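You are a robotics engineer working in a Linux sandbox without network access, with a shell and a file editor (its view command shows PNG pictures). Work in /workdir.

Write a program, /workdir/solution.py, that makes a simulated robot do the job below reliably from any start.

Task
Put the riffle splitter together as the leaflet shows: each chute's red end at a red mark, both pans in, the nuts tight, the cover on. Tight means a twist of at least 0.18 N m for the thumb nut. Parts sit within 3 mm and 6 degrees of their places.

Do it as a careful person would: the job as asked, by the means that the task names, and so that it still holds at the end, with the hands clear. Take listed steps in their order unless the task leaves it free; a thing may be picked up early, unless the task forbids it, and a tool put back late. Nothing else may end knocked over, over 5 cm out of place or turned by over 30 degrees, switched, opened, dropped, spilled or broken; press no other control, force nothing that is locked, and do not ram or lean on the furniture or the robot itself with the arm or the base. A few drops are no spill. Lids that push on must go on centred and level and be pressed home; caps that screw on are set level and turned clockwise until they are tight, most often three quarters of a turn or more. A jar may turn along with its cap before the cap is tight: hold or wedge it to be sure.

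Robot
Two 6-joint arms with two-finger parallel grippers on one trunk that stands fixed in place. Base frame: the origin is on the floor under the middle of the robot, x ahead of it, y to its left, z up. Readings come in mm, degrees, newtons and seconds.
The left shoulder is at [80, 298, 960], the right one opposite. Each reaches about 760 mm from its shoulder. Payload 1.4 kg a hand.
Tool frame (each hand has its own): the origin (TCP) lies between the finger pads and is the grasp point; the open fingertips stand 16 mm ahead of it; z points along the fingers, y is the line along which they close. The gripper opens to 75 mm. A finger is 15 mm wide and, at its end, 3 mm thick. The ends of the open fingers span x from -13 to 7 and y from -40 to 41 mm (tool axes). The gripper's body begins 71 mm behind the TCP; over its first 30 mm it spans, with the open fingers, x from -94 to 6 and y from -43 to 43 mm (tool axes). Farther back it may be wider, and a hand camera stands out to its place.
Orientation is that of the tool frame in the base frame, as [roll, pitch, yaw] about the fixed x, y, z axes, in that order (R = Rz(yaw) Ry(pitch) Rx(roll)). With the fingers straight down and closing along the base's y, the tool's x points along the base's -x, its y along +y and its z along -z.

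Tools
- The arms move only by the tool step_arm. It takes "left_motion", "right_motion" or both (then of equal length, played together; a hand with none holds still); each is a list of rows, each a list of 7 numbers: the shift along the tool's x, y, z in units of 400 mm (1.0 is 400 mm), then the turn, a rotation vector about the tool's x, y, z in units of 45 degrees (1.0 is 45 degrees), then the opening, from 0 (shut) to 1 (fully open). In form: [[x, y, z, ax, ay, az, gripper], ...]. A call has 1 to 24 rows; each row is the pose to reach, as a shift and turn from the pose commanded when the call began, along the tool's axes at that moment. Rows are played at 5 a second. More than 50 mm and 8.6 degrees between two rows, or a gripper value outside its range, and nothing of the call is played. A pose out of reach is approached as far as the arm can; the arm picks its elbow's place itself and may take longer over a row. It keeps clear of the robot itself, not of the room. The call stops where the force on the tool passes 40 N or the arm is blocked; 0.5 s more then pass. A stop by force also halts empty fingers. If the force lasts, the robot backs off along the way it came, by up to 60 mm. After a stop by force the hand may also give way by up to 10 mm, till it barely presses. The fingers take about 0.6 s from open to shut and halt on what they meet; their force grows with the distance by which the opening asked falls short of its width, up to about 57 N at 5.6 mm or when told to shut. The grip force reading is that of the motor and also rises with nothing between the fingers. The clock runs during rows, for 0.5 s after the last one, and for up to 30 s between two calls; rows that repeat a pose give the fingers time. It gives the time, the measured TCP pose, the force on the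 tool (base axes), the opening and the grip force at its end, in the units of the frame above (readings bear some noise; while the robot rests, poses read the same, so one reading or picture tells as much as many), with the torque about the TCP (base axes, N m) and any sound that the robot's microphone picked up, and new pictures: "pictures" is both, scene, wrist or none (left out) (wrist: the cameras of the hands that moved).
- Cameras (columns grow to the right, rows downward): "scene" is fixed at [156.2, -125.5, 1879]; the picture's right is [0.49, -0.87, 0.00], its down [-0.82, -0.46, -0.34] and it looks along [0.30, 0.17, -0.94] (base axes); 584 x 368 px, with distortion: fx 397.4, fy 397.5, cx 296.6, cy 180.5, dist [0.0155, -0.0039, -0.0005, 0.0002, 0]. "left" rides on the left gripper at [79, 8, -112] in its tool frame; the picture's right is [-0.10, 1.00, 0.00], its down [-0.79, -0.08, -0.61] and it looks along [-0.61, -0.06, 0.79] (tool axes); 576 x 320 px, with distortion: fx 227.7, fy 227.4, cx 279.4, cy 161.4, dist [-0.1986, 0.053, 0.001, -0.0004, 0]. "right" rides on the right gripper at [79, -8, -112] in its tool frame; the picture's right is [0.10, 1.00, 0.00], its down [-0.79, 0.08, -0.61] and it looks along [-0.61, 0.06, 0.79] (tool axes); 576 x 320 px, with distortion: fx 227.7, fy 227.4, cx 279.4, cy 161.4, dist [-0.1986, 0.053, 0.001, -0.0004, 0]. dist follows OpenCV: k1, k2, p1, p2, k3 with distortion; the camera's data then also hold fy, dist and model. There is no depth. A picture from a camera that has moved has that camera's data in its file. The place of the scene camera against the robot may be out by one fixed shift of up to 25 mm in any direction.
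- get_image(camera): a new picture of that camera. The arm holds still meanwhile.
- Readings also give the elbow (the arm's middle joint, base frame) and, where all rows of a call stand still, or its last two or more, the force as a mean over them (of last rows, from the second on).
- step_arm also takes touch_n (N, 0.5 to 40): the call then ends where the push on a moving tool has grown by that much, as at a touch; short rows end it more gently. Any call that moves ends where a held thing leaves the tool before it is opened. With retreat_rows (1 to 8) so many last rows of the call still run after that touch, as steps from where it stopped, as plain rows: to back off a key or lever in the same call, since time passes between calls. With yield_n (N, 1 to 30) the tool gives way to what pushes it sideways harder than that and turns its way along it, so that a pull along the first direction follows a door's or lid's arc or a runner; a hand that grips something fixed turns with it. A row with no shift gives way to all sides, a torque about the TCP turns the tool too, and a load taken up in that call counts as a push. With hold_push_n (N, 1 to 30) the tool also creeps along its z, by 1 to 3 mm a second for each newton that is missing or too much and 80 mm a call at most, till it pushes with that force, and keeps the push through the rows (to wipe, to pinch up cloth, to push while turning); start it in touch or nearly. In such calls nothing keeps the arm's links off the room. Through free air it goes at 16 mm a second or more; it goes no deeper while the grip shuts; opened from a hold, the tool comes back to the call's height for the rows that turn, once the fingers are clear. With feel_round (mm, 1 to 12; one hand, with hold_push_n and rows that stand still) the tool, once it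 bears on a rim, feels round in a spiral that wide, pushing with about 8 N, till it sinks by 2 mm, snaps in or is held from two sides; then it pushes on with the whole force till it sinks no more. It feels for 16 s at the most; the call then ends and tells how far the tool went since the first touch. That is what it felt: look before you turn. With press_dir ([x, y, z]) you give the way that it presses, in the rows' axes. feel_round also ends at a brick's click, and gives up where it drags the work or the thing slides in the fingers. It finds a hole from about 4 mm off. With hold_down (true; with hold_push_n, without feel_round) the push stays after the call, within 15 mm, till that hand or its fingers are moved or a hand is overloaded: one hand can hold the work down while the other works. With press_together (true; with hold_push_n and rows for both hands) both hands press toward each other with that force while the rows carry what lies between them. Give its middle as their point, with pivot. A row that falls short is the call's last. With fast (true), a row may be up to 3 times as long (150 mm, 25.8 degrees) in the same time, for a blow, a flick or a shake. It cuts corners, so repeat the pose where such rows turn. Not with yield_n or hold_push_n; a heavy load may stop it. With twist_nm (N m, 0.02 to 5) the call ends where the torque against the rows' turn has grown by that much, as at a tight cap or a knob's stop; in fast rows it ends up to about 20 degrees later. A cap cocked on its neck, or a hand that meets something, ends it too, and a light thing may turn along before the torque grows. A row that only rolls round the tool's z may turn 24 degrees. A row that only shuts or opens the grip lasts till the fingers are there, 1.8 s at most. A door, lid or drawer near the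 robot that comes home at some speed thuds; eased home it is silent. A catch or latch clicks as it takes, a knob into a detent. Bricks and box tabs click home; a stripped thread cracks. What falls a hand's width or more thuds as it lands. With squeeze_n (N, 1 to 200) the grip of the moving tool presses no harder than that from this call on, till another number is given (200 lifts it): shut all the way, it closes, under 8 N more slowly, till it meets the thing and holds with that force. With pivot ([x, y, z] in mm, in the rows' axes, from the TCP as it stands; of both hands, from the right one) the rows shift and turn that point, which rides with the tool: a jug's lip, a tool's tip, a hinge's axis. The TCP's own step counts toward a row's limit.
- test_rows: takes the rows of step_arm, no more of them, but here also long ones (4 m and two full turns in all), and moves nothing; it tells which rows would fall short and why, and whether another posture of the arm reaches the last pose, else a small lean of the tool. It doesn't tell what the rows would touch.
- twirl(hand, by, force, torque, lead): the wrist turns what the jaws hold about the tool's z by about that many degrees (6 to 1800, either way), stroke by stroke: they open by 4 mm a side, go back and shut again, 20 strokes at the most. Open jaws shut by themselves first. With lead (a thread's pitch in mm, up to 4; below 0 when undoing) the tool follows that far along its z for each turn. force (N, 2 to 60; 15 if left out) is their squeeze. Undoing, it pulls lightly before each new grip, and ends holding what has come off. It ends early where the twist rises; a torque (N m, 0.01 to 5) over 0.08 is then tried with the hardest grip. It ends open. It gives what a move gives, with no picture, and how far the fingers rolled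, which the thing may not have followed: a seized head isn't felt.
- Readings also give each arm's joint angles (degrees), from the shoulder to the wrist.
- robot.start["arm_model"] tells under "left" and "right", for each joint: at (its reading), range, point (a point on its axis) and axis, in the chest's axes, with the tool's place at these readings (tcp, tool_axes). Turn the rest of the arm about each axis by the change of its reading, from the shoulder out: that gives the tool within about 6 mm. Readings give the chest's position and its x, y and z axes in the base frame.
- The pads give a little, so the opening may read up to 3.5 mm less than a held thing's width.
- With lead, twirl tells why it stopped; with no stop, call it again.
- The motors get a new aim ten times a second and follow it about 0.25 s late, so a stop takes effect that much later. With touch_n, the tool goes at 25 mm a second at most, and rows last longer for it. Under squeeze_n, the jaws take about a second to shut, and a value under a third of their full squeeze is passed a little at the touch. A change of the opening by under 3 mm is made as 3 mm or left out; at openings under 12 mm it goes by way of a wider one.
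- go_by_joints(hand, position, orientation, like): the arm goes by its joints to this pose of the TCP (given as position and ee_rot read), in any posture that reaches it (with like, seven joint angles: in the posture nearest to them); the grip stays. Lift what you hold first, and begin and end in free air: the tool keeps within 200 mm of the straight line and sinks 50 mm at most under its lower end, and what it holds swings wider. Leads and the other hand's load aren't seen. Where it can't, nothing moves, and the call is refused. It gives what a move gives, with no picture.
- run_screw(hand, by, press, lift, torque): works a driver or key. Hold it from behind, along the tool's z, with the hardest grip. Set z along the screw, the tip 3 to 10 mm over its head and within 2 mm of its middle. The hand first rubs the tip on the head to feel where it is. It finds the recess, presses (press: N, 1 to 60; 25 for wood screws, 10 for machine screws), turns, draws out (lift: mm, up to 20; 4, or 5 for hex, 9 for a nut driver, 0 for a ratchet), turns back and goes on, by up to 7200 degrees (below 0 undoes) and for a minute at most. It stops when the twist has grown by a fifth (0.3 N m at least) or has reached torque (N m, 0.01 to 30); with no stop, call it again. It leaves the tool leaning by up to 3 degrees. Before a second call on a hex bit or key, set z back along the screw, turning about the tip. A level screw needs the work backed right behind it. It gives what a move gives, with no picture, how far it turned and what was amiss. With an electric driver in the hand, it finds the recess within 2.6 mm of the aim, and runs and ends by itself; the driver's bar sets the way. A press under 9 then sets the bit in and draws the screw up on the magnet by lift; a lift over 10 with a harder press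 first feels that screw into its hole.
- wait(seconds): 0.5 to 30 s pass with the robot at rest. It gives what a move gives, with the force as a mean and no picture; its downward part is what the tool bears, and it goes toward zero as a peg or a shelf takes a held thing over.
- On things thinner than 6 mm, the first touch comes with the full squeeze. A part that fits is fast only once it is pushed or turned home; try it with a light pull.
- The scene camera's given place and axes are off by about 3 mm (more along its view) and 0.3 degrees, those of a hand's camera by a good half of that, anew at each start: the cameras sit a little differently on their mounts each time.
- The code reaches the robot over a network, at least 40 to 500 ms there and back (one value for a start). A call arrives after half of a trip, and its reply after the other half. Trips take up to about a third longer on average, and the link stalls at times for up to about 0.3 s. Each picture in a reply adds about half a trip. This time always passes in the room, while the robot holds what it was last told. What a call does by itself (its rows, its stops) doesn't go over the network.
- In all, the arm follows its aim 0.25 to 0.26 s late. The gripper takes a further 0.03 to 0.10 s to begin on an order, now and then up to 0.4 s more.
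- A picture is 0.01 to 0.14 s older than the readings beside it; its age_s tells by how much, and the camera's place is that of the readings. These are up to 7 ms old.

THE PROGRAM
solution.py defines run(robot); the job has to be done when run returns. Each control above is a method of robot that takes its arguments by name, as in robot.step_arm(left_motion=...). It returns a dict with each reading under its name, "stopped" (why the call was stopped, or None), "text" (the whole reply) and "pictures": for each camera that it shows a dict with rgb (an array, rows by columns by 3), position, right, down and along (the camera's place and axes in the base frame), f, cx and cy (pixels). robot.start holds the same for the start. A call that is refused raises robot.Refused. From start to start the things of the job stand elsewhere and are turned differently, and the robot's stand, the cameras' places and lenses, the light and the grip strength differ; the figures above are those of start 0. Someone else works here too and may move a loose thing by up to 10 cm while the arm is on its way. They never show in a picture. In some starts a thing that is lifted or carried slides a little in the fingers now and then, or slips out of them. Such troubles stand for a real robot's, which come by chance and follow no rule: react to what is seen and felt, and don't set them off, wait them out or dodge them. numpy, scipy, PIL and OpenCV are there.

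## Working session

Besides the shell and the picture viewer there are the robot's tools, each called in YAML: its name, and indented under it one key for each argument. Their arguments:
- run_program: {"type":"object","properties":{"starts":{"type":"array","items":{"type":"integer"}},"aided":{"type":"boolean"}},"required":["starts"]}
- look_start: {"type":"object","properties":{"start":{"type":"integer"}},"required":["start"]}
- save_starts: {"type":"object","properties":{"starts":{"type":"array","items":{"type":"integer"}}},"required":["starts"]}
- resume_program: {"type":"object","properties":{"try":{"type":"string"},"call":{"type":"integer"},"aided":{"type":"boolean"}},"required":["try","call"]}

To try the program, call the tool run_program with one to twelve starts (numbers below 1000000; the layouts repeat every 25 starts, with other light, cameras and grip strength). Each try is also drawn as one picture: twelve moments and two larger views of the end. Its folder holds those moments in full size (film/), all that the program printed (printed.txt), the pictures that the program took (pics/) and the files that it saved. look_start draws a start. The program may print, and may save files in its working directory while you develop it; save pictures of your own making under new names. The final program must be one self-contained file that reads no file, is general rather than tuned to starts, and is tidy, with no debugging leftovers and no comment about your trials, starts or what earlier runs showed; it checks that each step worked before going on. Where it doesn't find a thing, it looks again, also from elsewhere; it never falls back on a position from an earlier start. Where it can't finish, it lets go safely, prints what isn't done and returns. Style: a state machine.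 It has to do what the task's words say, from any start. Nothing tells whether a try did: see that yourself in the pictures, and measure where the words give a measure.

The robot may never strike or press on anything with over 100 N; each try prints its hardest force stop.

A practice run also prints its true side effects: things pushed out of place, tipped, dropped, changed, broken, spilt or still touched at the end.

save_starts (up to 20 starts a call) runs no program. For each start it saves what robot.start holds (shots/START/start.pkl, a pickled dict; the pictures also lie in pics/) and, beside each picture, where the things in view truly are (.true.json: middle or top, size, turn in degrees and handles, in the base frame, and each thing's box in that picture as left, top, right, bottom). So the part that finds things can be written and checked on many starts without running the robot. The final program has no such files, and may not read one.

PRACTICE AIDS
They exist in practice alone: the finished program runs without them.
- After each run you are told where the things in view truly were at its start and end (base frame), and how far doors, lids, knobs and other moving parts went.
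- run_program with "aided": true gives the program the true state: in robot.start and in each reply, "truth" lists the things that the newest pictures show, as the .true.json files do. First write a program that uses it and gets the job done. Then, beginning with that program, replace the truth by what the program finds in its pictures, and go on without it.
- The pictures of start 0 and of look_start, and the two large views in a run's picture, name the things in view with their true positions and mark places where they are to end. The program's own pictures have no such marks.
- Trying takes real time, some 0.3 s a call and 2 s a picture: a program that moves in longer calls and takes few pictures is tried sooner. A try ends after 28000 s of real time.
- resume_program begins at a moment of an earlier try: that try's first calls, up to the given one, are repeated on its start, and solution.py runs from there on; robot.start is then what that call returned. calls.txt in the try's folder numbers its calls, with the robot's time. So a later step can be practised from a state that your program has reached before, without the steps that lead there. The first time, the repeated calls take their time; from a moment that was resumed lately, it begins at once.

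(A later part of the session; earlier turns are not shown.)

```bash
cd /workdir; cat src/h_arm.py; cat src/c_parts.py
```

```text
# ---------------------------------------------------------------- moving an arm
# Each joint trails its command by a sag, and by a play against the way it last moved; commands lead by as much.
# Both have a fixed part (degrees) and one that grows with the lever of the hand's weight (degrees per metre).

SAG = np.array([[0, .18, -.35, 0, .03, -.03], [0, .84, -.87, 1.07, 1.4, 0]])
PLAY = np.array([[.28, .17, .39, .58, .59, .61], [0, 2.87, 1.43, 3.32, 7.88, 0]])
ROUGH = np.array([.1, .22, .32, .28, .13, .14])             # degrees by which the lag varies from move to move
STIFFNESS = np.radians([80, 80, 80, 10, 10, 10])            # N m per degree
HAND_MIDDLE = (-30, 0, -110)
WEIGHT = dict(chute=.75, pan=2.05, hopper=3.2, cover=1.7, nut=.1)       # N
RUB_PRESS, RUB_ROWS = 1.8, 22                               # N, and rows between two checks
JOINT_SETS = [np.array(chosen, bool) for chosen in product((0, 1), repeat=6)][1:]
DETOURS = ((30, 0, 0), (55, 0, 0), (100, 0, 0), (45, 25, 0), (70, 45, 0), (130, 70, 0), (20, 70, 0), (190, 130, 0),
           (25, 0, 70), (25, 0, -70), (40, 30, 120), (40, 30, -120))                  # up, back, to the left
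FULL_WIDTH = 75.0


class Trouble(Exception):
    """A step did not work out; the scene has to be looked at again."""


class Stopped(Trouble):
    """The robot ended a move early."""


def read_pose(reply, side):
    T = shift(*reply[side + '_position'])
    T[:3, :3] = Rotation.from_euler('xyz', reply[side + '_ee_rot'], degrees=True).as_matrix()
    return T


def camera_pose(picture):
    T = shift(*picture['position'])
    T[:3, :3] = Rotation.from_matrix(np.array([picture['right'], picture['down'], picture['along']]).T).as_matrix()
    return T


def blend(A, B, share):
    return nudge(A, gap(A, B) * share)


def eased(count):
    """Shares of a way that starts briskly and ends slowly."""
    t = np.arange(1, count + 1) / count
    return t * (1 + t - t * t) if count > 2 else t


class Arm(Limb):
    def __init__(self, robot, belief, side):
        self.robot, self.side = robot, side
        mount = inv(read_pose(robot.start, side)) @ camera_pose(robot.start['pictures'][side])
        super().__init__(belief, 1 if side == 'left' else -1, mount)
        self.heading, self.trim, self.chance = np.zeros(6), np.zeros(6), np.random.default_rng(0)
        self.take(robot.start)
        self.command, self.opening = self.q.copy(), self.width
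        self.parked, self.fixed, self.strained, self.grip = False, False, False, None

    # -- talking to the robot

    def take(self, reply):
        q = joints_for(self.sign, read_pose(reply, self.side))
        listed = np.array(reply[self.side + '_joint angles'], float)[[0, 1, 3, 4, 5, 6]]
        self.read(q if np.abs(q - listed).max() < 1 else listed, self.heading)
        self.width, self.reply = reply[self.side + '_width'], reply
        self.picture = (reply.get('pictures') or {}).get(self.side)

    def view(self):
        picture = self.picture or self.robot.get_image(camera=self.side)['pictures'][self.side]
        self.picture = None
        return View(picture, self.mount(), self.width)

    def send(self, rows, look=False, **options):
        """Plays rows, each a joint command and an opening; long ones are split."""
        rows = [(np.clip(command, LIMITS[:, 0] + 1, LIMITS[:, 1] - 1), opening) for command, opening in rows]
        while rows:
            back, motion, last = inv(chain(self.sign, self.command)[0]), [], self.command
            while rows and len(motion) < 24:
                command, opening = rows[0]
                step = gap(chain(self.sign, last)[0], chain(self.sign, command)[0])
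                count = int(max(np.linalg.norm(step[:3]) / 44, np.linalg.norm(step[3:]) / 7.6)) + 1
                last, rows = last + (command - last) / count, rows[count == 1:]
                T = back @ chain(self.sign, last)[0]
                motion.append(np.r_[T[:3, 3] / 400, rotvec(T) / 45, min(opening / FULL_WIDTH, 1)].tolist())
            if look and not rows:
                options['pictures'] = 'wrist'
            reply = self.robot.step_arm(**{self.side + '_motion': motion}, **options)
            self.command, self.opening = last, opening
            for arm in self.belief.limbs:
                arm.take(reply)
            if reply['stopped']:
                self.command, self.trim = self.q.copy(), np.zeros(6)
                raise Stopped('the %s arm stopped: %s' % (self.side, reply['stopped']))
            if any('out of reach' in key for key in reply):            # the robot has given up its aim and just holds the arm
                self.command = self.q + self.sag(self.q)
                if np.abs(last - self.q).max() > 9:
                    raise Stopped('the %s arm falls short' % self.side)

    def levers(self, q, point):
        """The lever in metres about each joint of a weight at this point of the tool."""
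        tool, axes, points = chain(self.sign, q)
        return np.sum(axes * np.cross(apply(tool, point) - points, EZ), 1) / 1000

    def sag(self, q):
        return SAG[0] + SAG[1] * self.levers(q, HAND_MIDDLE)

    def lag(self, q, heading):
        load, own = self.load(), self.levers(q, HAND_MIDDLE)
        bend = WEIGHT[load.kind] * self.levers(q, apply(load.pose, load.shape.middle)) / STIFFNESS if load else 0
        return self.trim + bend + SAG[0] + SAG[1] * own + heading * (PLAY[0] + PLAY[1] * np.abs(own) + 0.1 * np.abs(bend))

    def finger_rows(self, opening):
        """Rows that work the fingers alone; before they let go, the arm stops pressing and bearing."""
        if self.opening < 1 and self.width > 0.9 and opening > 0:
            return [(self.q + self.sag(self.q), width) for width in (0, 0, opening)]
        return [(self.command, opening)]

    def fingers(self, opening, **options):
        self.send(self.finger_rows(opening), **options)

    def follow(self, path, opening=None, fingers=None, free=True, press=0.0, **options):
        """Leads the joints through the readings of path, and by press beyond; free says that nothing is touched at its end.

        The fingers go to opening on the way, or to fingers before it.
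        """
        lead = [] if fingers is None else self.finger_rows(fingers)
        opening = next(value for value in (fingers, opening, self.opening) if value is not None)
        before, slack = self.q, self.q + self.lag(self.q, 0.8 * self.heading) if self.strained else self.command
        at, command, commands, first = before, slack, [], np.zeros(6)
        for q in path:
            moving = np.abs(q - at) > 0.03
            self.heading = np.where(moving, np.sign(q - at), self.heading)
            first = np.where((first == 0) & moving, self.heading, first) if len(commands) < 3 else first
            command, at = np.where(moving, q + self.lag(q, self.heading), command), np.where(moving, q, at)
            commands.append(command)
        taut = before + self.lag(before, 0.8 * first)
        taut, self.strained = np.where(first * (taut - slack) > 0, taut, slack), not free
        self.send(lead + [(command + press, opening) for command in [taut] + commands + commands[-1:]], **options)
        self.learn(self.q - before, free)

    def learn(self, moved, free):
        """Takes what a free move fell short as lag, and after a long move partly as an error in the command itself."""
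        keep = np.exp(-np.linalg.norm(moved) / 25)
        self.trim = self.trim * keep
        if free:
            miss = self.command - self.q - self.lag(self.q, self.heading)
            miss *= (moved * self.heading > 0.03) | (miss * self.heading > 0)
            error = (1 - keep) * (0.06 * miss + 0.6 * (miss - miss.clip(-1, 1)))
            if np.abs(miss).max() > 1.2: note('  lagged', miss.round(1), round(keep, 1))  # DEV
            self.command = self.command - error
            self.trim += 0.35 * (miss - error).clip(-0.8, 0.8)

    # -- what the hand may meet

    def load(self):
        return next((part for part in self.belief.parts if part.holder is self), None)

    def gripping(self):
        """Whether the shut fingers are as far apart as the grip is wide."""
        return max(0.9, self.grip.width - 4.5) < self.width < self.grip.width + 2.5

    def pieces(self, pose, width):
        load = self.load()
        return hand_pieces(self.sign, pose, width) + ([(load.shape, pose @ load.pose)] if load else [])

    def obstacles(self, *without):
        others = [piece for arm in self.belief.limbs if arm is not self for piece in arm.pieces(arm.where(), arm.width)]
        parts = [(part.shape, part.where()) for part in self.belief.parts if part not in without and not isinstance(part.holder, Limb)]
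        return others + parts + self.belief.walls + self.belief.unknown

    def room(self, poses):
        return joint_room(self.joints(poses))

    # -- long ways

    def leg(self, a, b, pace):
        """Readings from a to b, about pace mm apart."""
        way = gap(self.where(a), self.where(b))
        count = int(max(np.linalg.norm(way[:3]), 5 * np.linalg.norm(way[3:]), 4 * np.abs(b - a).max()) / pace) + 1
        return [a + (b - a) * share for share in eased(count)]

    def waypoints(self, goal):
        """Readings to choose a way from, and for each the end (0 or 1) that it is a short step from."""
        nodes, ends = [self.q, goal], [-1, -1]
        for end in (0, 1):
            pose = self.where(nodes[end])
            home = unit([*(np.array([60, 300 * self.sign]) - pose[:2, 3]), 0])
            for up, back, aside in DETOURS:
                nodes.append(self.joints(shift(*(home * back + up * EZ + aside * EY)) @ pose))
                ends.append(end)
        for share, rise in self.chance.uniform((0, 20), (1, 200), (70, 2)):
            between = self.where(self.q + (goal - self.q) * share)
            nodes.append(self.joints(nudge(between, self.chance.normal((-rise / 2, 0, rise, 0, 0, 0), (50, 40, 0, 5, 10, 12)))))
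            ends.append(-1)
        keep = [i for i, q in enumerate(nodes) if i < 2 or joint_room(q) > 1.5]
        return np.array([nodes[i] for i in keep]), np.array(ends)[keep]

    def route(self, goal, width):
        """Readings along the shortest way to goal that keeps clear of everything."""
        obstacles, width = self.obstacles(), max(width, self.width)

        def room(q, enough):
            return clearance(self.pieces(self.where(q), width), obstacles, enough)

        def clear(a, b, margin):
            steps = self.leg(a, b, 16)[:-1]
            return all(room(q, margin) >= margin for q in steps[2::4] + steps[::4] + steps[1::2])

        for wanted in (22, 14, 14, 8, 8):
            nodes, ends = self.waypoints(goal)
            rooms = np.array([room(q, wanted) for q in nodes])
            margins = np.full((len(nodes), len(nodes)), float(wanted))
            for end in (0, 1):
                margins[end, ends == end] = margins[ends == end, end] = min(rooms[end], 14) - 3
            if np.abs(goal - self.q).max() < 8:
                margins[0, 1] = min(*rooms[:2], 14) - 3
            costs = np.linalg.norm((nodes[:, None] - nodes) * (7, 6, 5, 4, 3, 3), axis=2) + 40
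            costs[np.minimum.outer(rooms, rooms) < margins] = 0
            known = set()
            for _ in range(120):
                onward = dijkstra(costs.T, indices=1, return_predecessors=True)[1]
                if onward[0] < 0:
                    break
                legs = [(0, onward[0])]
                while legs[-1][1] != 1:
                    legs.append((legs[-1][1], onward[legs[-1][1]]))
                for i, j in set(legs) - known:
                    if not clear(nodes[i], nodes[j], margins[i, j]):
                        costs[i, j] = 0
                        break
                    known.add((i, j))
                else:
                    return [q for i, j in legs for q in self.leg(nodes[i], nodes[j], 36)]
        raise Trouble('no free way for the %s arm' % self.side)

    def viewpoint(self, point, yaw, lean, distance):
        """The free pose that points the fingers at point most nearly in this way."""
        obstacles = self.obstacles()
        options = product(range(-90, 91, 15), range(0, 56, 8), (1, 1.3, 1.7, 2.2))
        for y, l, k in sorted(options, key=lambda o: abs(o[0] - yaw) / 30 + abs(o[1] - lean) / 15 + 2 * o[2]):
            pose = hold(point, y, l) @ shift(z=-k * distance)
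            if self.room(pose) > 4 and clearance(self.pieces(pose, self.width), obstacles, 28) >= 28:
                return pose
        raise Trouble('no place for the %s camera' % self.side)

    def travel(self, pose, opening=None, look=False):
        if self.room(pose) < 0:
            raise Trouble("out of the %s arm's reach" % self.side)
        path = self.route(self.joints(pose), opening or 0)
        self.parked = False
        self.follow(path, opening, look=look)

    def park(self):
        if not self.parked:
            self.travel(hold((250, 420 * self.sign, 250), 0, 0))
            self.parked = True

    # -- short ways

    def glide(self, goal, pace=6, **options):
        """Goes straight to goal, about pace mm a row, or as far as the arm reaches."""
        here = self.where()
        way = gap(here, goal)
        count = int(max(np.linalg.norm(way[:3]), np.linalg.norm(way[3:]) * 4) / pace) + 1
        path = list(takewhile(lambda q: joint_room(q) > 0, (self.joints(blend(here, goal, s)) for s in eased(count))))
        self.follow(path or [self.q], **options)

    def rise(self, height, **options):
        """Goes straight up, drawing back only as far as the reach demands."""
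        here = self.where()
        home = unit([*(np.array([60, 300 * self.sign]) - here[:2, 3]), 0])
        goals = [shift(*(home * back + height * EZ)) @ here for back in (0, 3, 6, 10, 15, 25)]
        self.glide(next((goal for goal in goals if self.room(goal) > 1), goals[0]), 8, **options)


class Guide:
    """Steers a pose that rides on the tool, or on the part in it, to goals that are given on another part."""

    def __init__(self, arm, carrier, point, base, tolerance):
        self.arm, self.carrier, self.point, self.base, self.tolerance = arm, carrier, point, base, np.array(tolerance)

    def where(self):
        return inv(self.base.where()) @ self.carrier.where() @ self.point

    def tool(self, goal):
        return self.base.where() @ goal @ inv(self.carrier.where() @ self.point) @ self.arm.where()

    def miss(self, goal):
        """The way to goal, along the goal's axes."""
        return gap(inv(goal) @ self.where(), SAME)

    def outlook(self, goal, q):
        """The miss that is left at the readings q, and how it shrinks with each joint, both in tolerances."""
        arm, local = self.arm, inv(self.base.where() @ goal)
        pose = local @ arm.where(q) @ inv(arm.where()) @ self.carrier.where() @ self.point
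        _, axes, points = chain(arm.sign, q + arm.hidden())
        rates = twists(axes @ local[:3, :3].T, apply(local, points - arm.belief.height * EZ) - pose[:3, 3])
        return gap(pose, SAME) / self.tolerance, rates / self.tolerance[:, None]

    def steer(self, goal, **options):
        """One short step to goal, made with those joints that promise to end nearest to it."""
        def solve(miss, rates, chosen):
            rates = rates * chosen
            return np.linalg.solve(rates.T @ rates + 0.005 * np.eye(6), rates.T @ miss)

        def cost(miss, step):
            return miss @ miss + np.sum((rates * ROUGH * np.where(step * arm.heading > 0, 0.3, 0.7) * (step != 0)) ** 2)

        arm = self.arm
        wanted, rates = self.outlook(goal, arm.q)
        steps = sorted((solve(wanted, rates, chosen) for chosen in JOINT_SETS), key=lambda step: cost(wanted - rates @ step, step))
        steps = [step + solve(*self.outlook(goal, arm.q + step), step != 0) for step in steps[:6]] + steps
        steps = list(islice((step for step in steps if joint_room(arm.q + step) > 0), 6)) or [np.zeros(6)]
        best = min(steps, key=lambda step: cost(self.outlook(goal, arm.q + step)[0], step))
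        arm.follow(arm.leg(arm.q, arm.q + best, 2.5), **options)

    def height(self):
        return self.where()[2, 3]

    def settle(self, goal, slack, tries=5):
        """Steers until each part of the miss is within slack."""
        for _ in range(tries):
            if np.all(np.abs(self.miss(goal)) < slack):
                break
            self.steer(goal)

    def trace(self, goals, **options):
        """Passes through goals, one a row."""
        path = [self.arm.joints(self.tool(goal)) for goal in goals]
        self.arm.follow([q for q in path if joint_room(q) > 0] or [self.arm.q], **options)

    def slide(self, goals, **options):
        """Passes through goals in small steps, in touch with something."""
        legs = [(a, b, int(np.linalg.norm(gap(a, b) * (1, 1, 1, 2.5, 1, 2.5)) / 3) + 2) for a, b in zip([self.where(), *goals], goals)]
        self.trace([blend(a, b, share) for a, b, count in legs for share in np.linspace(0, 1, count)[1:]], free=False, **options)

    def rub(self, at, sweep, depth, calls=2):
        """Presses lightly and sweeps over at(slow, fast), as far either way as sweep says, until it is below depth."""
        point = (inv(self.arm.where()) @ self.carrier.where() @ self.point)[:3, 3]
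        press = -RUB_PRESS * self.arm.levers(self.arm.q, point) / STIFFNESS
        for angles in np.linspace(0, 2 * np.pi, calls * RUB_ROWS).reshape(calls, -1):
            if self.height() < depth:
                break
            slow, fast = np.arcsin(np.sin(angles)) * 2 / np.pi, np.sin((3 * calls + 0.5) * angles)
            before = self.miss(at(0, 0))  # DEV
            self.trace([at(*offsets) for offsets in np.c_[slow, fast] * sweep], free=False, press=press)
            note('    rub', sweep, round(fast[-1], 1), before[:3].round(1), self.miss(at(0, 0))[:3].round(1))  # DEV

# ---------------------------------------------------------------- the parts
# Each part has its origin in the middle of its underside, z up. The frame, the pans, the hopper and
# the cover are long in y; a chute is long in x, with its red end toward +x.

COUNTS = dict(hopper=1, cover=1, pan=2, chute=10, nut=2)
PLATE_TOP, RIM_TOP, SLOT_FLOOR, RAIL_TOP, SHELF_TOP, STUD_TOP = 7.4, 15.5, 62.0, 92.5, 113.3, 131.0
SLOT_PITCH, BAY_X, STUD_Y = 18.03, 61.2, 128.3
CHUTE_END, PAN_END, PLUG = 26.0, 87.0, (42, 90)   # half lengths, and half sizes of the cover's plug
NUT_SEAT, NUT_LOOSE, COVER_SEAT = 117.4, 123.3, 151.3
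FLIP = shift(z=25) @ ry(90) @ rz(180) @ shift(z=-25)    # swaps a chute's open top and its red end, which look much alike


def frame_shape():
    s = Shape()
    s.box((-100, 100), (-142, 142), (6.6, PLATE_TOP), BLUE)
    s.box((-30, 30), (-89.2, 89.2), (SLOT_FLOOR - 1, SLOT_FLOOR), STEEL)
    for k in (1, -1):
        s.box((-29.3, 29.3), (k * 89.2, k * 94.4), (PLATE_TOP, SHELF_TOP), BLUE)
        s.box((-15.9, 15.9), (k * 94.4, k * 142.3), (SHELF_TOP - 7, SHELF_TOP), BLUE)
        s.box((k * 93, k * 97), (-93, 93), (PLATE_TOP, RIM_TOP), BLUE)
        s.box((-93, 93), (k * 89, k * 93), (PLATE_TOP, RIM_TOP), BLUE, False)
        s.rod((0, k * STUD_Y, SHELF_TOP), (0, k * STUD_Y, STUD_TOP), 3.3, STEEL)
        s.rod((0, k * STUD_Y, 8), (0, k * STUD_Y, 107), 5, STEEL, False)
        inner, outer, low = k * 27, k * 29.1, 86.2
        s.box((inner, outer), (-89.2, 89.2), (low, RAIL_TOP), STEEL, False)
        for y in k * SLOT_PITCH * np.arange(4.5, -4, -2):
            for end in (1, -1):
                s.mark((inner, y + end * 5.8, RAIL_TOP), (outer, y + end * 5.8, RAIL_TOP), end * EY, EZ)
                s.mark((outer, y + end * 5.8, low), (outer, y + end * 5.8, RAIL_TOP), end * EY, k * EX)
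            s.mark((inner, y - 4, RAIL_TOP), (inner, y + 4, RAIL_TOP), -k * EX, EZ)
            s.mark((outer, y - 4, low), (outer, y + 4, low), -EZ, k * EX)
    for y in SLOT_PITCH * np.arange(-4, 5):
        s.box((-27, 27), (y - .8, y + .8), (SLOT_FLOOR, 92), STEEL, False)
        s.rim((-24, y, 92), (24, y, 92))
    return s


def chute_shape():
    s = Shape()
    s.box((-25.9, 25.9), (-7.3, 7.3), (0, 50), STEEL, LOWER)
    s.box((18.5, 26), (-5.75, 5.75), (42.5, 50.1), RED, False)
    for k in (1, -1):
        s.rim((-24, k * 6.45, 50), (16, k * 6.45, 50))
        s.mark((19, k * 5.75, 50), (25.5, k * 5.75, 50), k * EY, EZ)
    s.mark((18.5, -4.5, 50), (18.5, 4.5, 50), -EX, EZ)
    s.mark((25.8, -4.5, 50), (25.8, 4.5, 50), EX, EZ)
    s.rim((-25.1, -4.5, 50), (-25.1, 4.5, 50))
    return s


def toppled_shape():
    """A chute that may lie any way up: a plain box, with a red patch on each of the faces that meet at the red corner."""
    s = Shape()
    s.box((-25.5, 25.5), (-7.3, 7.3), (-.5, 50.5), STEEL)
    s.box((18.2, 25.6), (-5.75, 5.75), (43.2, 50.6), RED, False)
    for T in (SAME, FLIP):
        for a, b, out in (((19, 5.75), (25, 5.75), EY), ((19, -5.75), (25, -5.75), -EY), ((18.2, -4.5), (18.2, 4.5), -EX)):
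            s.mark(*apply(T, [(*a, 50.5), (*b, 50.5)]), T[:3, :3] @ out, T[:3, 2])
    return s


def pan_shape():
    s = Shape(border=RIM, foot=RIM_TOP + 3)
    s.tub((29.3, PAN_END), (29.6, PAN_END), (0, 42), 1.2, LOWER)
    s.box((-29.3, 29.3), (-PAN_END, PAN_END), (0, 1), STEEL, False)
    s.rims_round(29, 86.4, 42, RIM)
    return s


def hopper_shape():
    s = Shape()
    s.tub((26.3, 94), (46.1, 94.2), (0, 37.5), 2, LOWER)
    s.tub((46.1, 94.2), (46.1, 94.2), (37.5, 46), 2, False)
    for k in (1, -1):
        s.box((-15.5, 15.5), (k * 94, k * 142), (0, 3.8), STEEL)
    s.rims_round(45.1, 93.2, 46, RIDGE)
    return s


def cover_shape():
    s = Shape()
    s.box((-47, 47), (-95, 95), (9, 9.5), STEEL)
    s.rod((0, 0, 20.4), (0, 0, 33), 12.4, BLACK)
    s.rod((0, 0, 9.5), (0, 0, 20.4), 6, BLACK, False)
    s.box((-PLUG[0], PLUG[0]), (-PLUG[1], PLUG[1]), (0, 9), STEEL, False)
    return s


def nut_shape():
    s = Shape()
    s.rod((0, 0, 6), (0, 0, 16), 13, BLACK)
    s.rod((0, 0, 0), (0, 0, 6), 7, BLACK, False)
    return s


def leaflet_shape():
    """The leaflet leans back; its origin is the middle of its foot."""
    s = Shape(60)
    s.block([(x, y, z) for z, near in ((0, 0), (280, 101)) for x, y in ((near, -210), (110, -210), (110, 210), (near, 210))],
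            STEEL, False)
    return s


SHAPES = dict(frame=frame_shape(), chute=chute_shape(), pan=pan_shape(), hopper=hopper_shape(), cover=cover_shape(),
              nut=nut_shape(), leaflet=leaflet_shape(), toppled=toppled_shape())


def lift(shape, pose):
    """The height of the highest corner of a part's underside."""
    return apply(pose, corners_of(*zip(shape.low[:2], shape.high[:2]), (0,)))[:, 2].max()


def finger_corners(width, side):
    """Corners of a finger's hull in the tool frame."""
    steps = ((16, -3, 3), (-10, -27, 7.6), (-40, -55, 19.6), (-55, -94, 25), (-71, -94, 25))
    return np.array([(x, side * (width / 2 + y), z) for z, back, thick in steps for x in (6, back) for y in (0, thick)])


def finger_shape(side):
    s = Shape(7)
    steps = ((16, -8, 3), (-12.5, -29, 7.3), (-40, -55, 18.7), (-58, -94, 20))
    rings = [[(6.5, 0, z), (back, 0, z), (back, side * thick, z), (6.5, side * thick, z)] for z, back, thick in steps]
    for lower, upper in zip(rings, rings[1:]):
        s.block(lower + upper, BLACK, False)
    return s


def palm_shape():
    """The gripper's body and the wrist, with some room to spare."""
    s = Shape(14)
    s.box((-97, 8), (-45, 45), (-104, -53), BLACK, False)
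    s.rod((-44, 0, -104), (-44, 0, -205), 38, BLACK, False)
    return s


def camera_shape(sign):
    s = Shape(12)
    s.box((69, 105), (9 * sign - 18, 9 * sign + 18), (-140, -102), BLACK, False)
    s.rod((-10, 0, -122), (72, 0, -122), 11, BLACK, False)
    return s


FINGERS = {side: finger_shape(side) for side in (1, -1)}
CAMERAS = {sign: camera_shape(sign) for sign in (1, -1)}
PALM = palm_shape()


def hand_pieces(sign, tool, width):
    return ([(FINGERS[side], tool @ shift(y=side * width / 2)) for side in (1, -1)]
            + [(PALM, tool), (CAMERAS[sign], tool)])
```

```bash
cd /workdir; cat rp.py; cat t58.py; cat dev.py | head -60; cat src/a_geo.py | head -30; cat sol_drop.py
```

```text
# offline replay of a run from a saved state; replies come from the tape whatever is asked
import os
os.environ['DEVLOG']='/dev/null'; os.environ['DEVOBS']='/workdir/runs/tmp/obs'
exec(open('/workdir/replay.py').read()); exec(open('/workdir/devlog.py').read())
dump_job=lambda *a:None
class End(Exception): pass
class Taped:
    Refused=KeyError
    def __init__(s,T,n,last): s.T,s.n,s.last_n,s.clock=T,n,last,0; s.start=T[0]
    def nxt(s,**k):
        s.n+=1
        if s.n>s.last_n: raise End
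        return loaded(s.T[s.n])
    step_arm=get_image=nxt
def resume(run,name,last):
    T=tape(run); f=glob.glob(f'/workdir/runs/{run}/states/{name}*')[0]
    R=ROB[0]=Taped(T,int(os.path.basename(f)[:4]),last); J=load_job(f,R)
    return J,R,T
def walk(J,T,n0,n1,each):
    """Feeds replies n0+1..n1 to the arms; each(n,arm) is called for those with a picture."""
    for n in range(n0+1,n1+1):
        for arm in J.arms:
            if arm.side+'_position' in T[n]:
                if np.abs(joints_for(arm.sign,read_pose(T[n],arm.side))-arm.q).max()>.01 or arm.side in (T[n].get('pictures') or {}) or abs(T[n][arm.side+'_width']-arm.width)>1:
                    head(arm,T[n])
                    if arm.picture: each(n,arm)
import sys; LOG=sys.stdout
exec(open('/workdir/rp.py').read())
lines=[]
def note(*a): lines.append(a)
for st in map(int,sys.argv[1].split(',')):
    run=f'021_start{st}'; T=tape(run); R=ROB[0]=Taped(T,0,30); R.start=loaded(T[0]); J=Job(R); J.do_survey(); n1=R.n; sv=J.belief.save()
    COUNTS['chute']=11; res=[]
    def each(n,arm):
        view=arm.view(); J.belief.observe(view,arm,J.belief.parts); lines.clear(); s=J.belief.save()
        new=detect(J.belief,J.bench,view,arm,Overview(view,arm.camera()[0]),'chute',TOPPLED['chute'])
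        tr=[l for l in lines if l[0]=='try']; res.extend((l[4],l[3],l[5],l[6].round(1).tolist(),l[2][:2].tolist()) for l in tr)
        if new: print('  FALSE',st,n,new[0].pose[:3,3].round(),tr[-1][3:])
        J.belief.restore(s)
    walk(J,T,1,n1,each); COUNTS['chute']=10
    print(st,len(res),sorted(res)[::-1][:3])
import os; os.environ["OPENBLAS_NUM_THREADS"]="1"
import glob, pickle, sys, time, json, os
for _f in sorted(glob.glob('/workdir/src/*.py')): exec(compile(open(_f).read(), _f, 'exec'))
np.set_printoptions(precision=2, suppress=True, linewidth=200)
def cam_of(pic):
    T=np.eye(4); T[:3,:3]=Rotation.from_matrix(np.array([pic['right'],pic['down'],pic['along']]).T).as_matrix(); T[:3,3]=pic['position']; return T
def tool_of(rep,side):
    T=np.eye(4); T[:3,:3]=Rotation.from_euler('xyz',rep[side+'_ee_rot'],degrees=True).as_matrix(); T[:3,3]=rep[side+'_position']; return T
SIGN=dict(left=1,right=-1)
def qof(r,side): return joints_for(SIGN[side],tool_of(r,side))
def new_belief(r0):
    B=Belief(740.)
    for side in SIGN:
        Limb(B,SIGN[side],inv(tool_of(r0,side))@cam_of(r0['pictures'][side]))
    return B
def draw(B,view,limb,found=None,sc=2,parts=None):
    im=cv2.resize((255*(view.rgb/255)**.75).clip(0,255).astype(np.uint8),None,fx=sc,fy=sc,interpolation=cv2.INTER_CUBIC)
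    cam=limb.camera()[0]
    def dot(p,c,r=1.0): cv2.circle(im,tuple(np.round(((p+.5)*sc-.5)*16).astype(int)),int(16*r),c,-1,cv2.LINE_AA,4)
    if found is None:
        for part in parts or B.parts:
            pts,n,k=part.edges(view,cam)
            for p in view.project(apply(inv(cam)@part.where(),pts)): dot(p,(0,255,0))
    for part,pts,n,goals,w,sig,*_ in found or []:
        px=view.project(apply(inv(cam)@part.where(),pts)); m=np.sum((goals-px)*n,1)
        for p,g,ww,mm in zip(px,goals,w,m):
            dot(p,(0,255,0) if ww>0 and abs(mm)<1 else (255,255,0) if ww>0 else (255,0,255))
    return im
KIND={'splitter frame':'frame','chute':'chute','catch pan':'pan','hopper':'hopper','dust cover':'cover','thumb nut':'nut'}
def truth_parts(start):
    out={}
    for f in glob.glob(f'/workdir/shots/{start%25}/pics/*.true.json'):
        for t in json.load(open(f))['things']:
            if t['name'] in KIND: out[(KIND[t['name']],*t['centre'][:2])]=t['yaw']
    return [(k,flat(x,y,0,(yaw+90 if k=='chute' else wrap(yaw+90,180)))) for (k,x,y),yaw in out.items()]
def ortho(v,T,pose,xs,ys,z,res):
    X,Y=np.meshgrid(np.arange(xs[1],xs[0],-res),np.arange(ys[1],ys[0],-res),indexing='ij')
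    P=apply(inv(T)@pose,np.c_[X.ravel(),Y.ravel(),np.full(X.size,z)]); px=v.project(P).reshape(*X.shape,2)
    im=cv2.remap(v.rgb.astype(np.float32),px.astype(np.float32),None,cv2.INTER_CUBIC)
    return (255*(im.clip(0,255)/255)**.75).astype(np.uint8)
def grid(im,xs,ys,res,step=10):
    im=im.copy()
    for x in range(int(np.ceil(xs[0]/step))*step,int(xs[1])+1,step):
        r=int(round((xs[1]-x)/res)); cv2.line(im,(0,r),(12,r),(0,255,0),1); cv2.putText(im,str(x),(14,r+4),0,.4,(0,255,0),1)
        for y in range(int(np.ceil(ys[0]/step))*step,int(ys[1])+1,step): cv2.circle(im,(int(round((ys[1]-y)/res)),r),1,(0,255,0),-1)
    for y in range(int(np.ceil(ys[0]/step))*step,int(ys[1])+1,step):
        c=int(round((ys[1]-y)/res)); cv2.putText(im,str(y),(c-12,im.shape[0]-4),0,.4,(0,255,0),1)
    return im
ROOM=pickle.load(open('/workdir/tmp/room.pkl','rb'))
def room_of(st):
    r=ROOM[st%25]; F=[T for k,T in truth_parts(st) if k=='frame'][0]
    w=Shape(2000); w.box((r['back'],r['back']+100),(-900,900),(0,900),NOTHING,False); w.box((0,900),(r['right']-100,r['right']),(0,900),NOTHING,False)
    return w, flat(r['leaf'] or r['back']-140,F[1,3],0,0)
def load_pic(f):
    from PIL import Image
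    p=json.load(open(f[:-4]+'.json')); p['rgb']=np.array(Image.open(f).convert('RGB')); p.setdefault('f',p.get('fx')); return p
PAL=np.array([(0,0,0),(40,80,255),(190,190,190),(0,255,0),(130,80,30),(255,0,0)],np.uint8)
def mount_of(st,side):
    r0=pickle.load(open(f'/workdir/shots/{st%25}/start.pkl','rb')); return inv(tool_of(r0,side))@cam_of(r0['pictures'][side])
from collections import Counter, defaultdict, namedtuple
from contextlib import suppress
from enum import Enum
from itertools import islice, product, takewhile

import cv2
import numpy as np
from scipy.linalg import block_diag
from scipy.ndimage import gaussian_filter1d
from scipy.sparse.csgraph import dijkstra
from scipy.spatial.transform import Rotation

# ---------------------------------------------------------------- geometry
# Lengths are in mm, angles in degrees; a pose is a 4 x 4 matrix.

EX, EY, EZ = np.eye(3)
SAME = np.eye(4)


def unit(v):
    v = np.asarray(v, float)
    return v / np.maximum(np.linalg.norm(v, axis=-1, keepdims=True), 1e-9)


def shift(x=0.0, y=0.0, z=0.0):
    T = np.eye(4)
    T[:3, 3] = x, y, z
    return T


exec(open('/workdir/dev.py').read()); exec(open('/workdir/devlog.py').read())
def open_seats(self):
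    if any(self.occupant(s) for s in self.steps[2]): raise Capped
    return self.steps[2]
Job.open_seats=open_seats
first_survey=Job.do_survey
def do_survey(self):
    first_survey(self); Job.do_survey=first_survey
    st=which_start(); rng=np.random.default_rng(st)
    move=self.planner().next_move(self.steps[2],[]); arm=move.arm
    self.take(move.part,arm,move.grip)
    pose=move.part.where(); c=shift(*apply(pose,(0,0,25)))
    tip=[rx(32),rx(-32),ry(50),ry(-50)][st%4]; R=rz(yaw_of(pose))
    for k in (1,-1):
        goal=shift(z=20)@c@R@turn(k*rotvec(tip))@inv(R)@inv(c)@arm.where()
        if arm.room(goal)>2: break
    arm.glide(goal); arm.fingers(60); self.lose(move.part,arm); arm.rise(HOVER); arm.fingers(0)
    dummy=Seat('dummy','chute',[])
    for p in self.parts('chute'): p.seat=dummy
    return State.SEARCH
Job.do_survey=do_survey
old_snap=snap
def snap(B,view,limb,found,tag=''):
    old_snap(B,view,limb,found,tag)
    t=ROB[0].truth; t=t['things'] if isinstance(t,dict) else t
    for p in B.parts:
        if p.shape is SHAPES['toppled']:
            c=apply(p.where(),(0,0,25)); x=min((x for x in t or [] if x['name']=='chute'),key=lambda x:np.linalg.norm(np.array(x['centre'])[:2]-c[:2]),default=None)
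            note('   TOP',c.round(),'red',(apply(p.where(),(22,0,47))-c).round(),round(tilt_of(p.where())),p.votes,'| true',x and (x['centre'],x['yaw'],x['tilt']))
def run(robot):
    robot=ROB[0]=Logged(robot); J=Job(robot); robot.cap=170
    try: J.run()
    except Capped: note('CAPPED'); print('capped at',robot.n)
    except Exception:
        import traceback; note('CRASH',traceback.format_exc()); print('CRASH')
```

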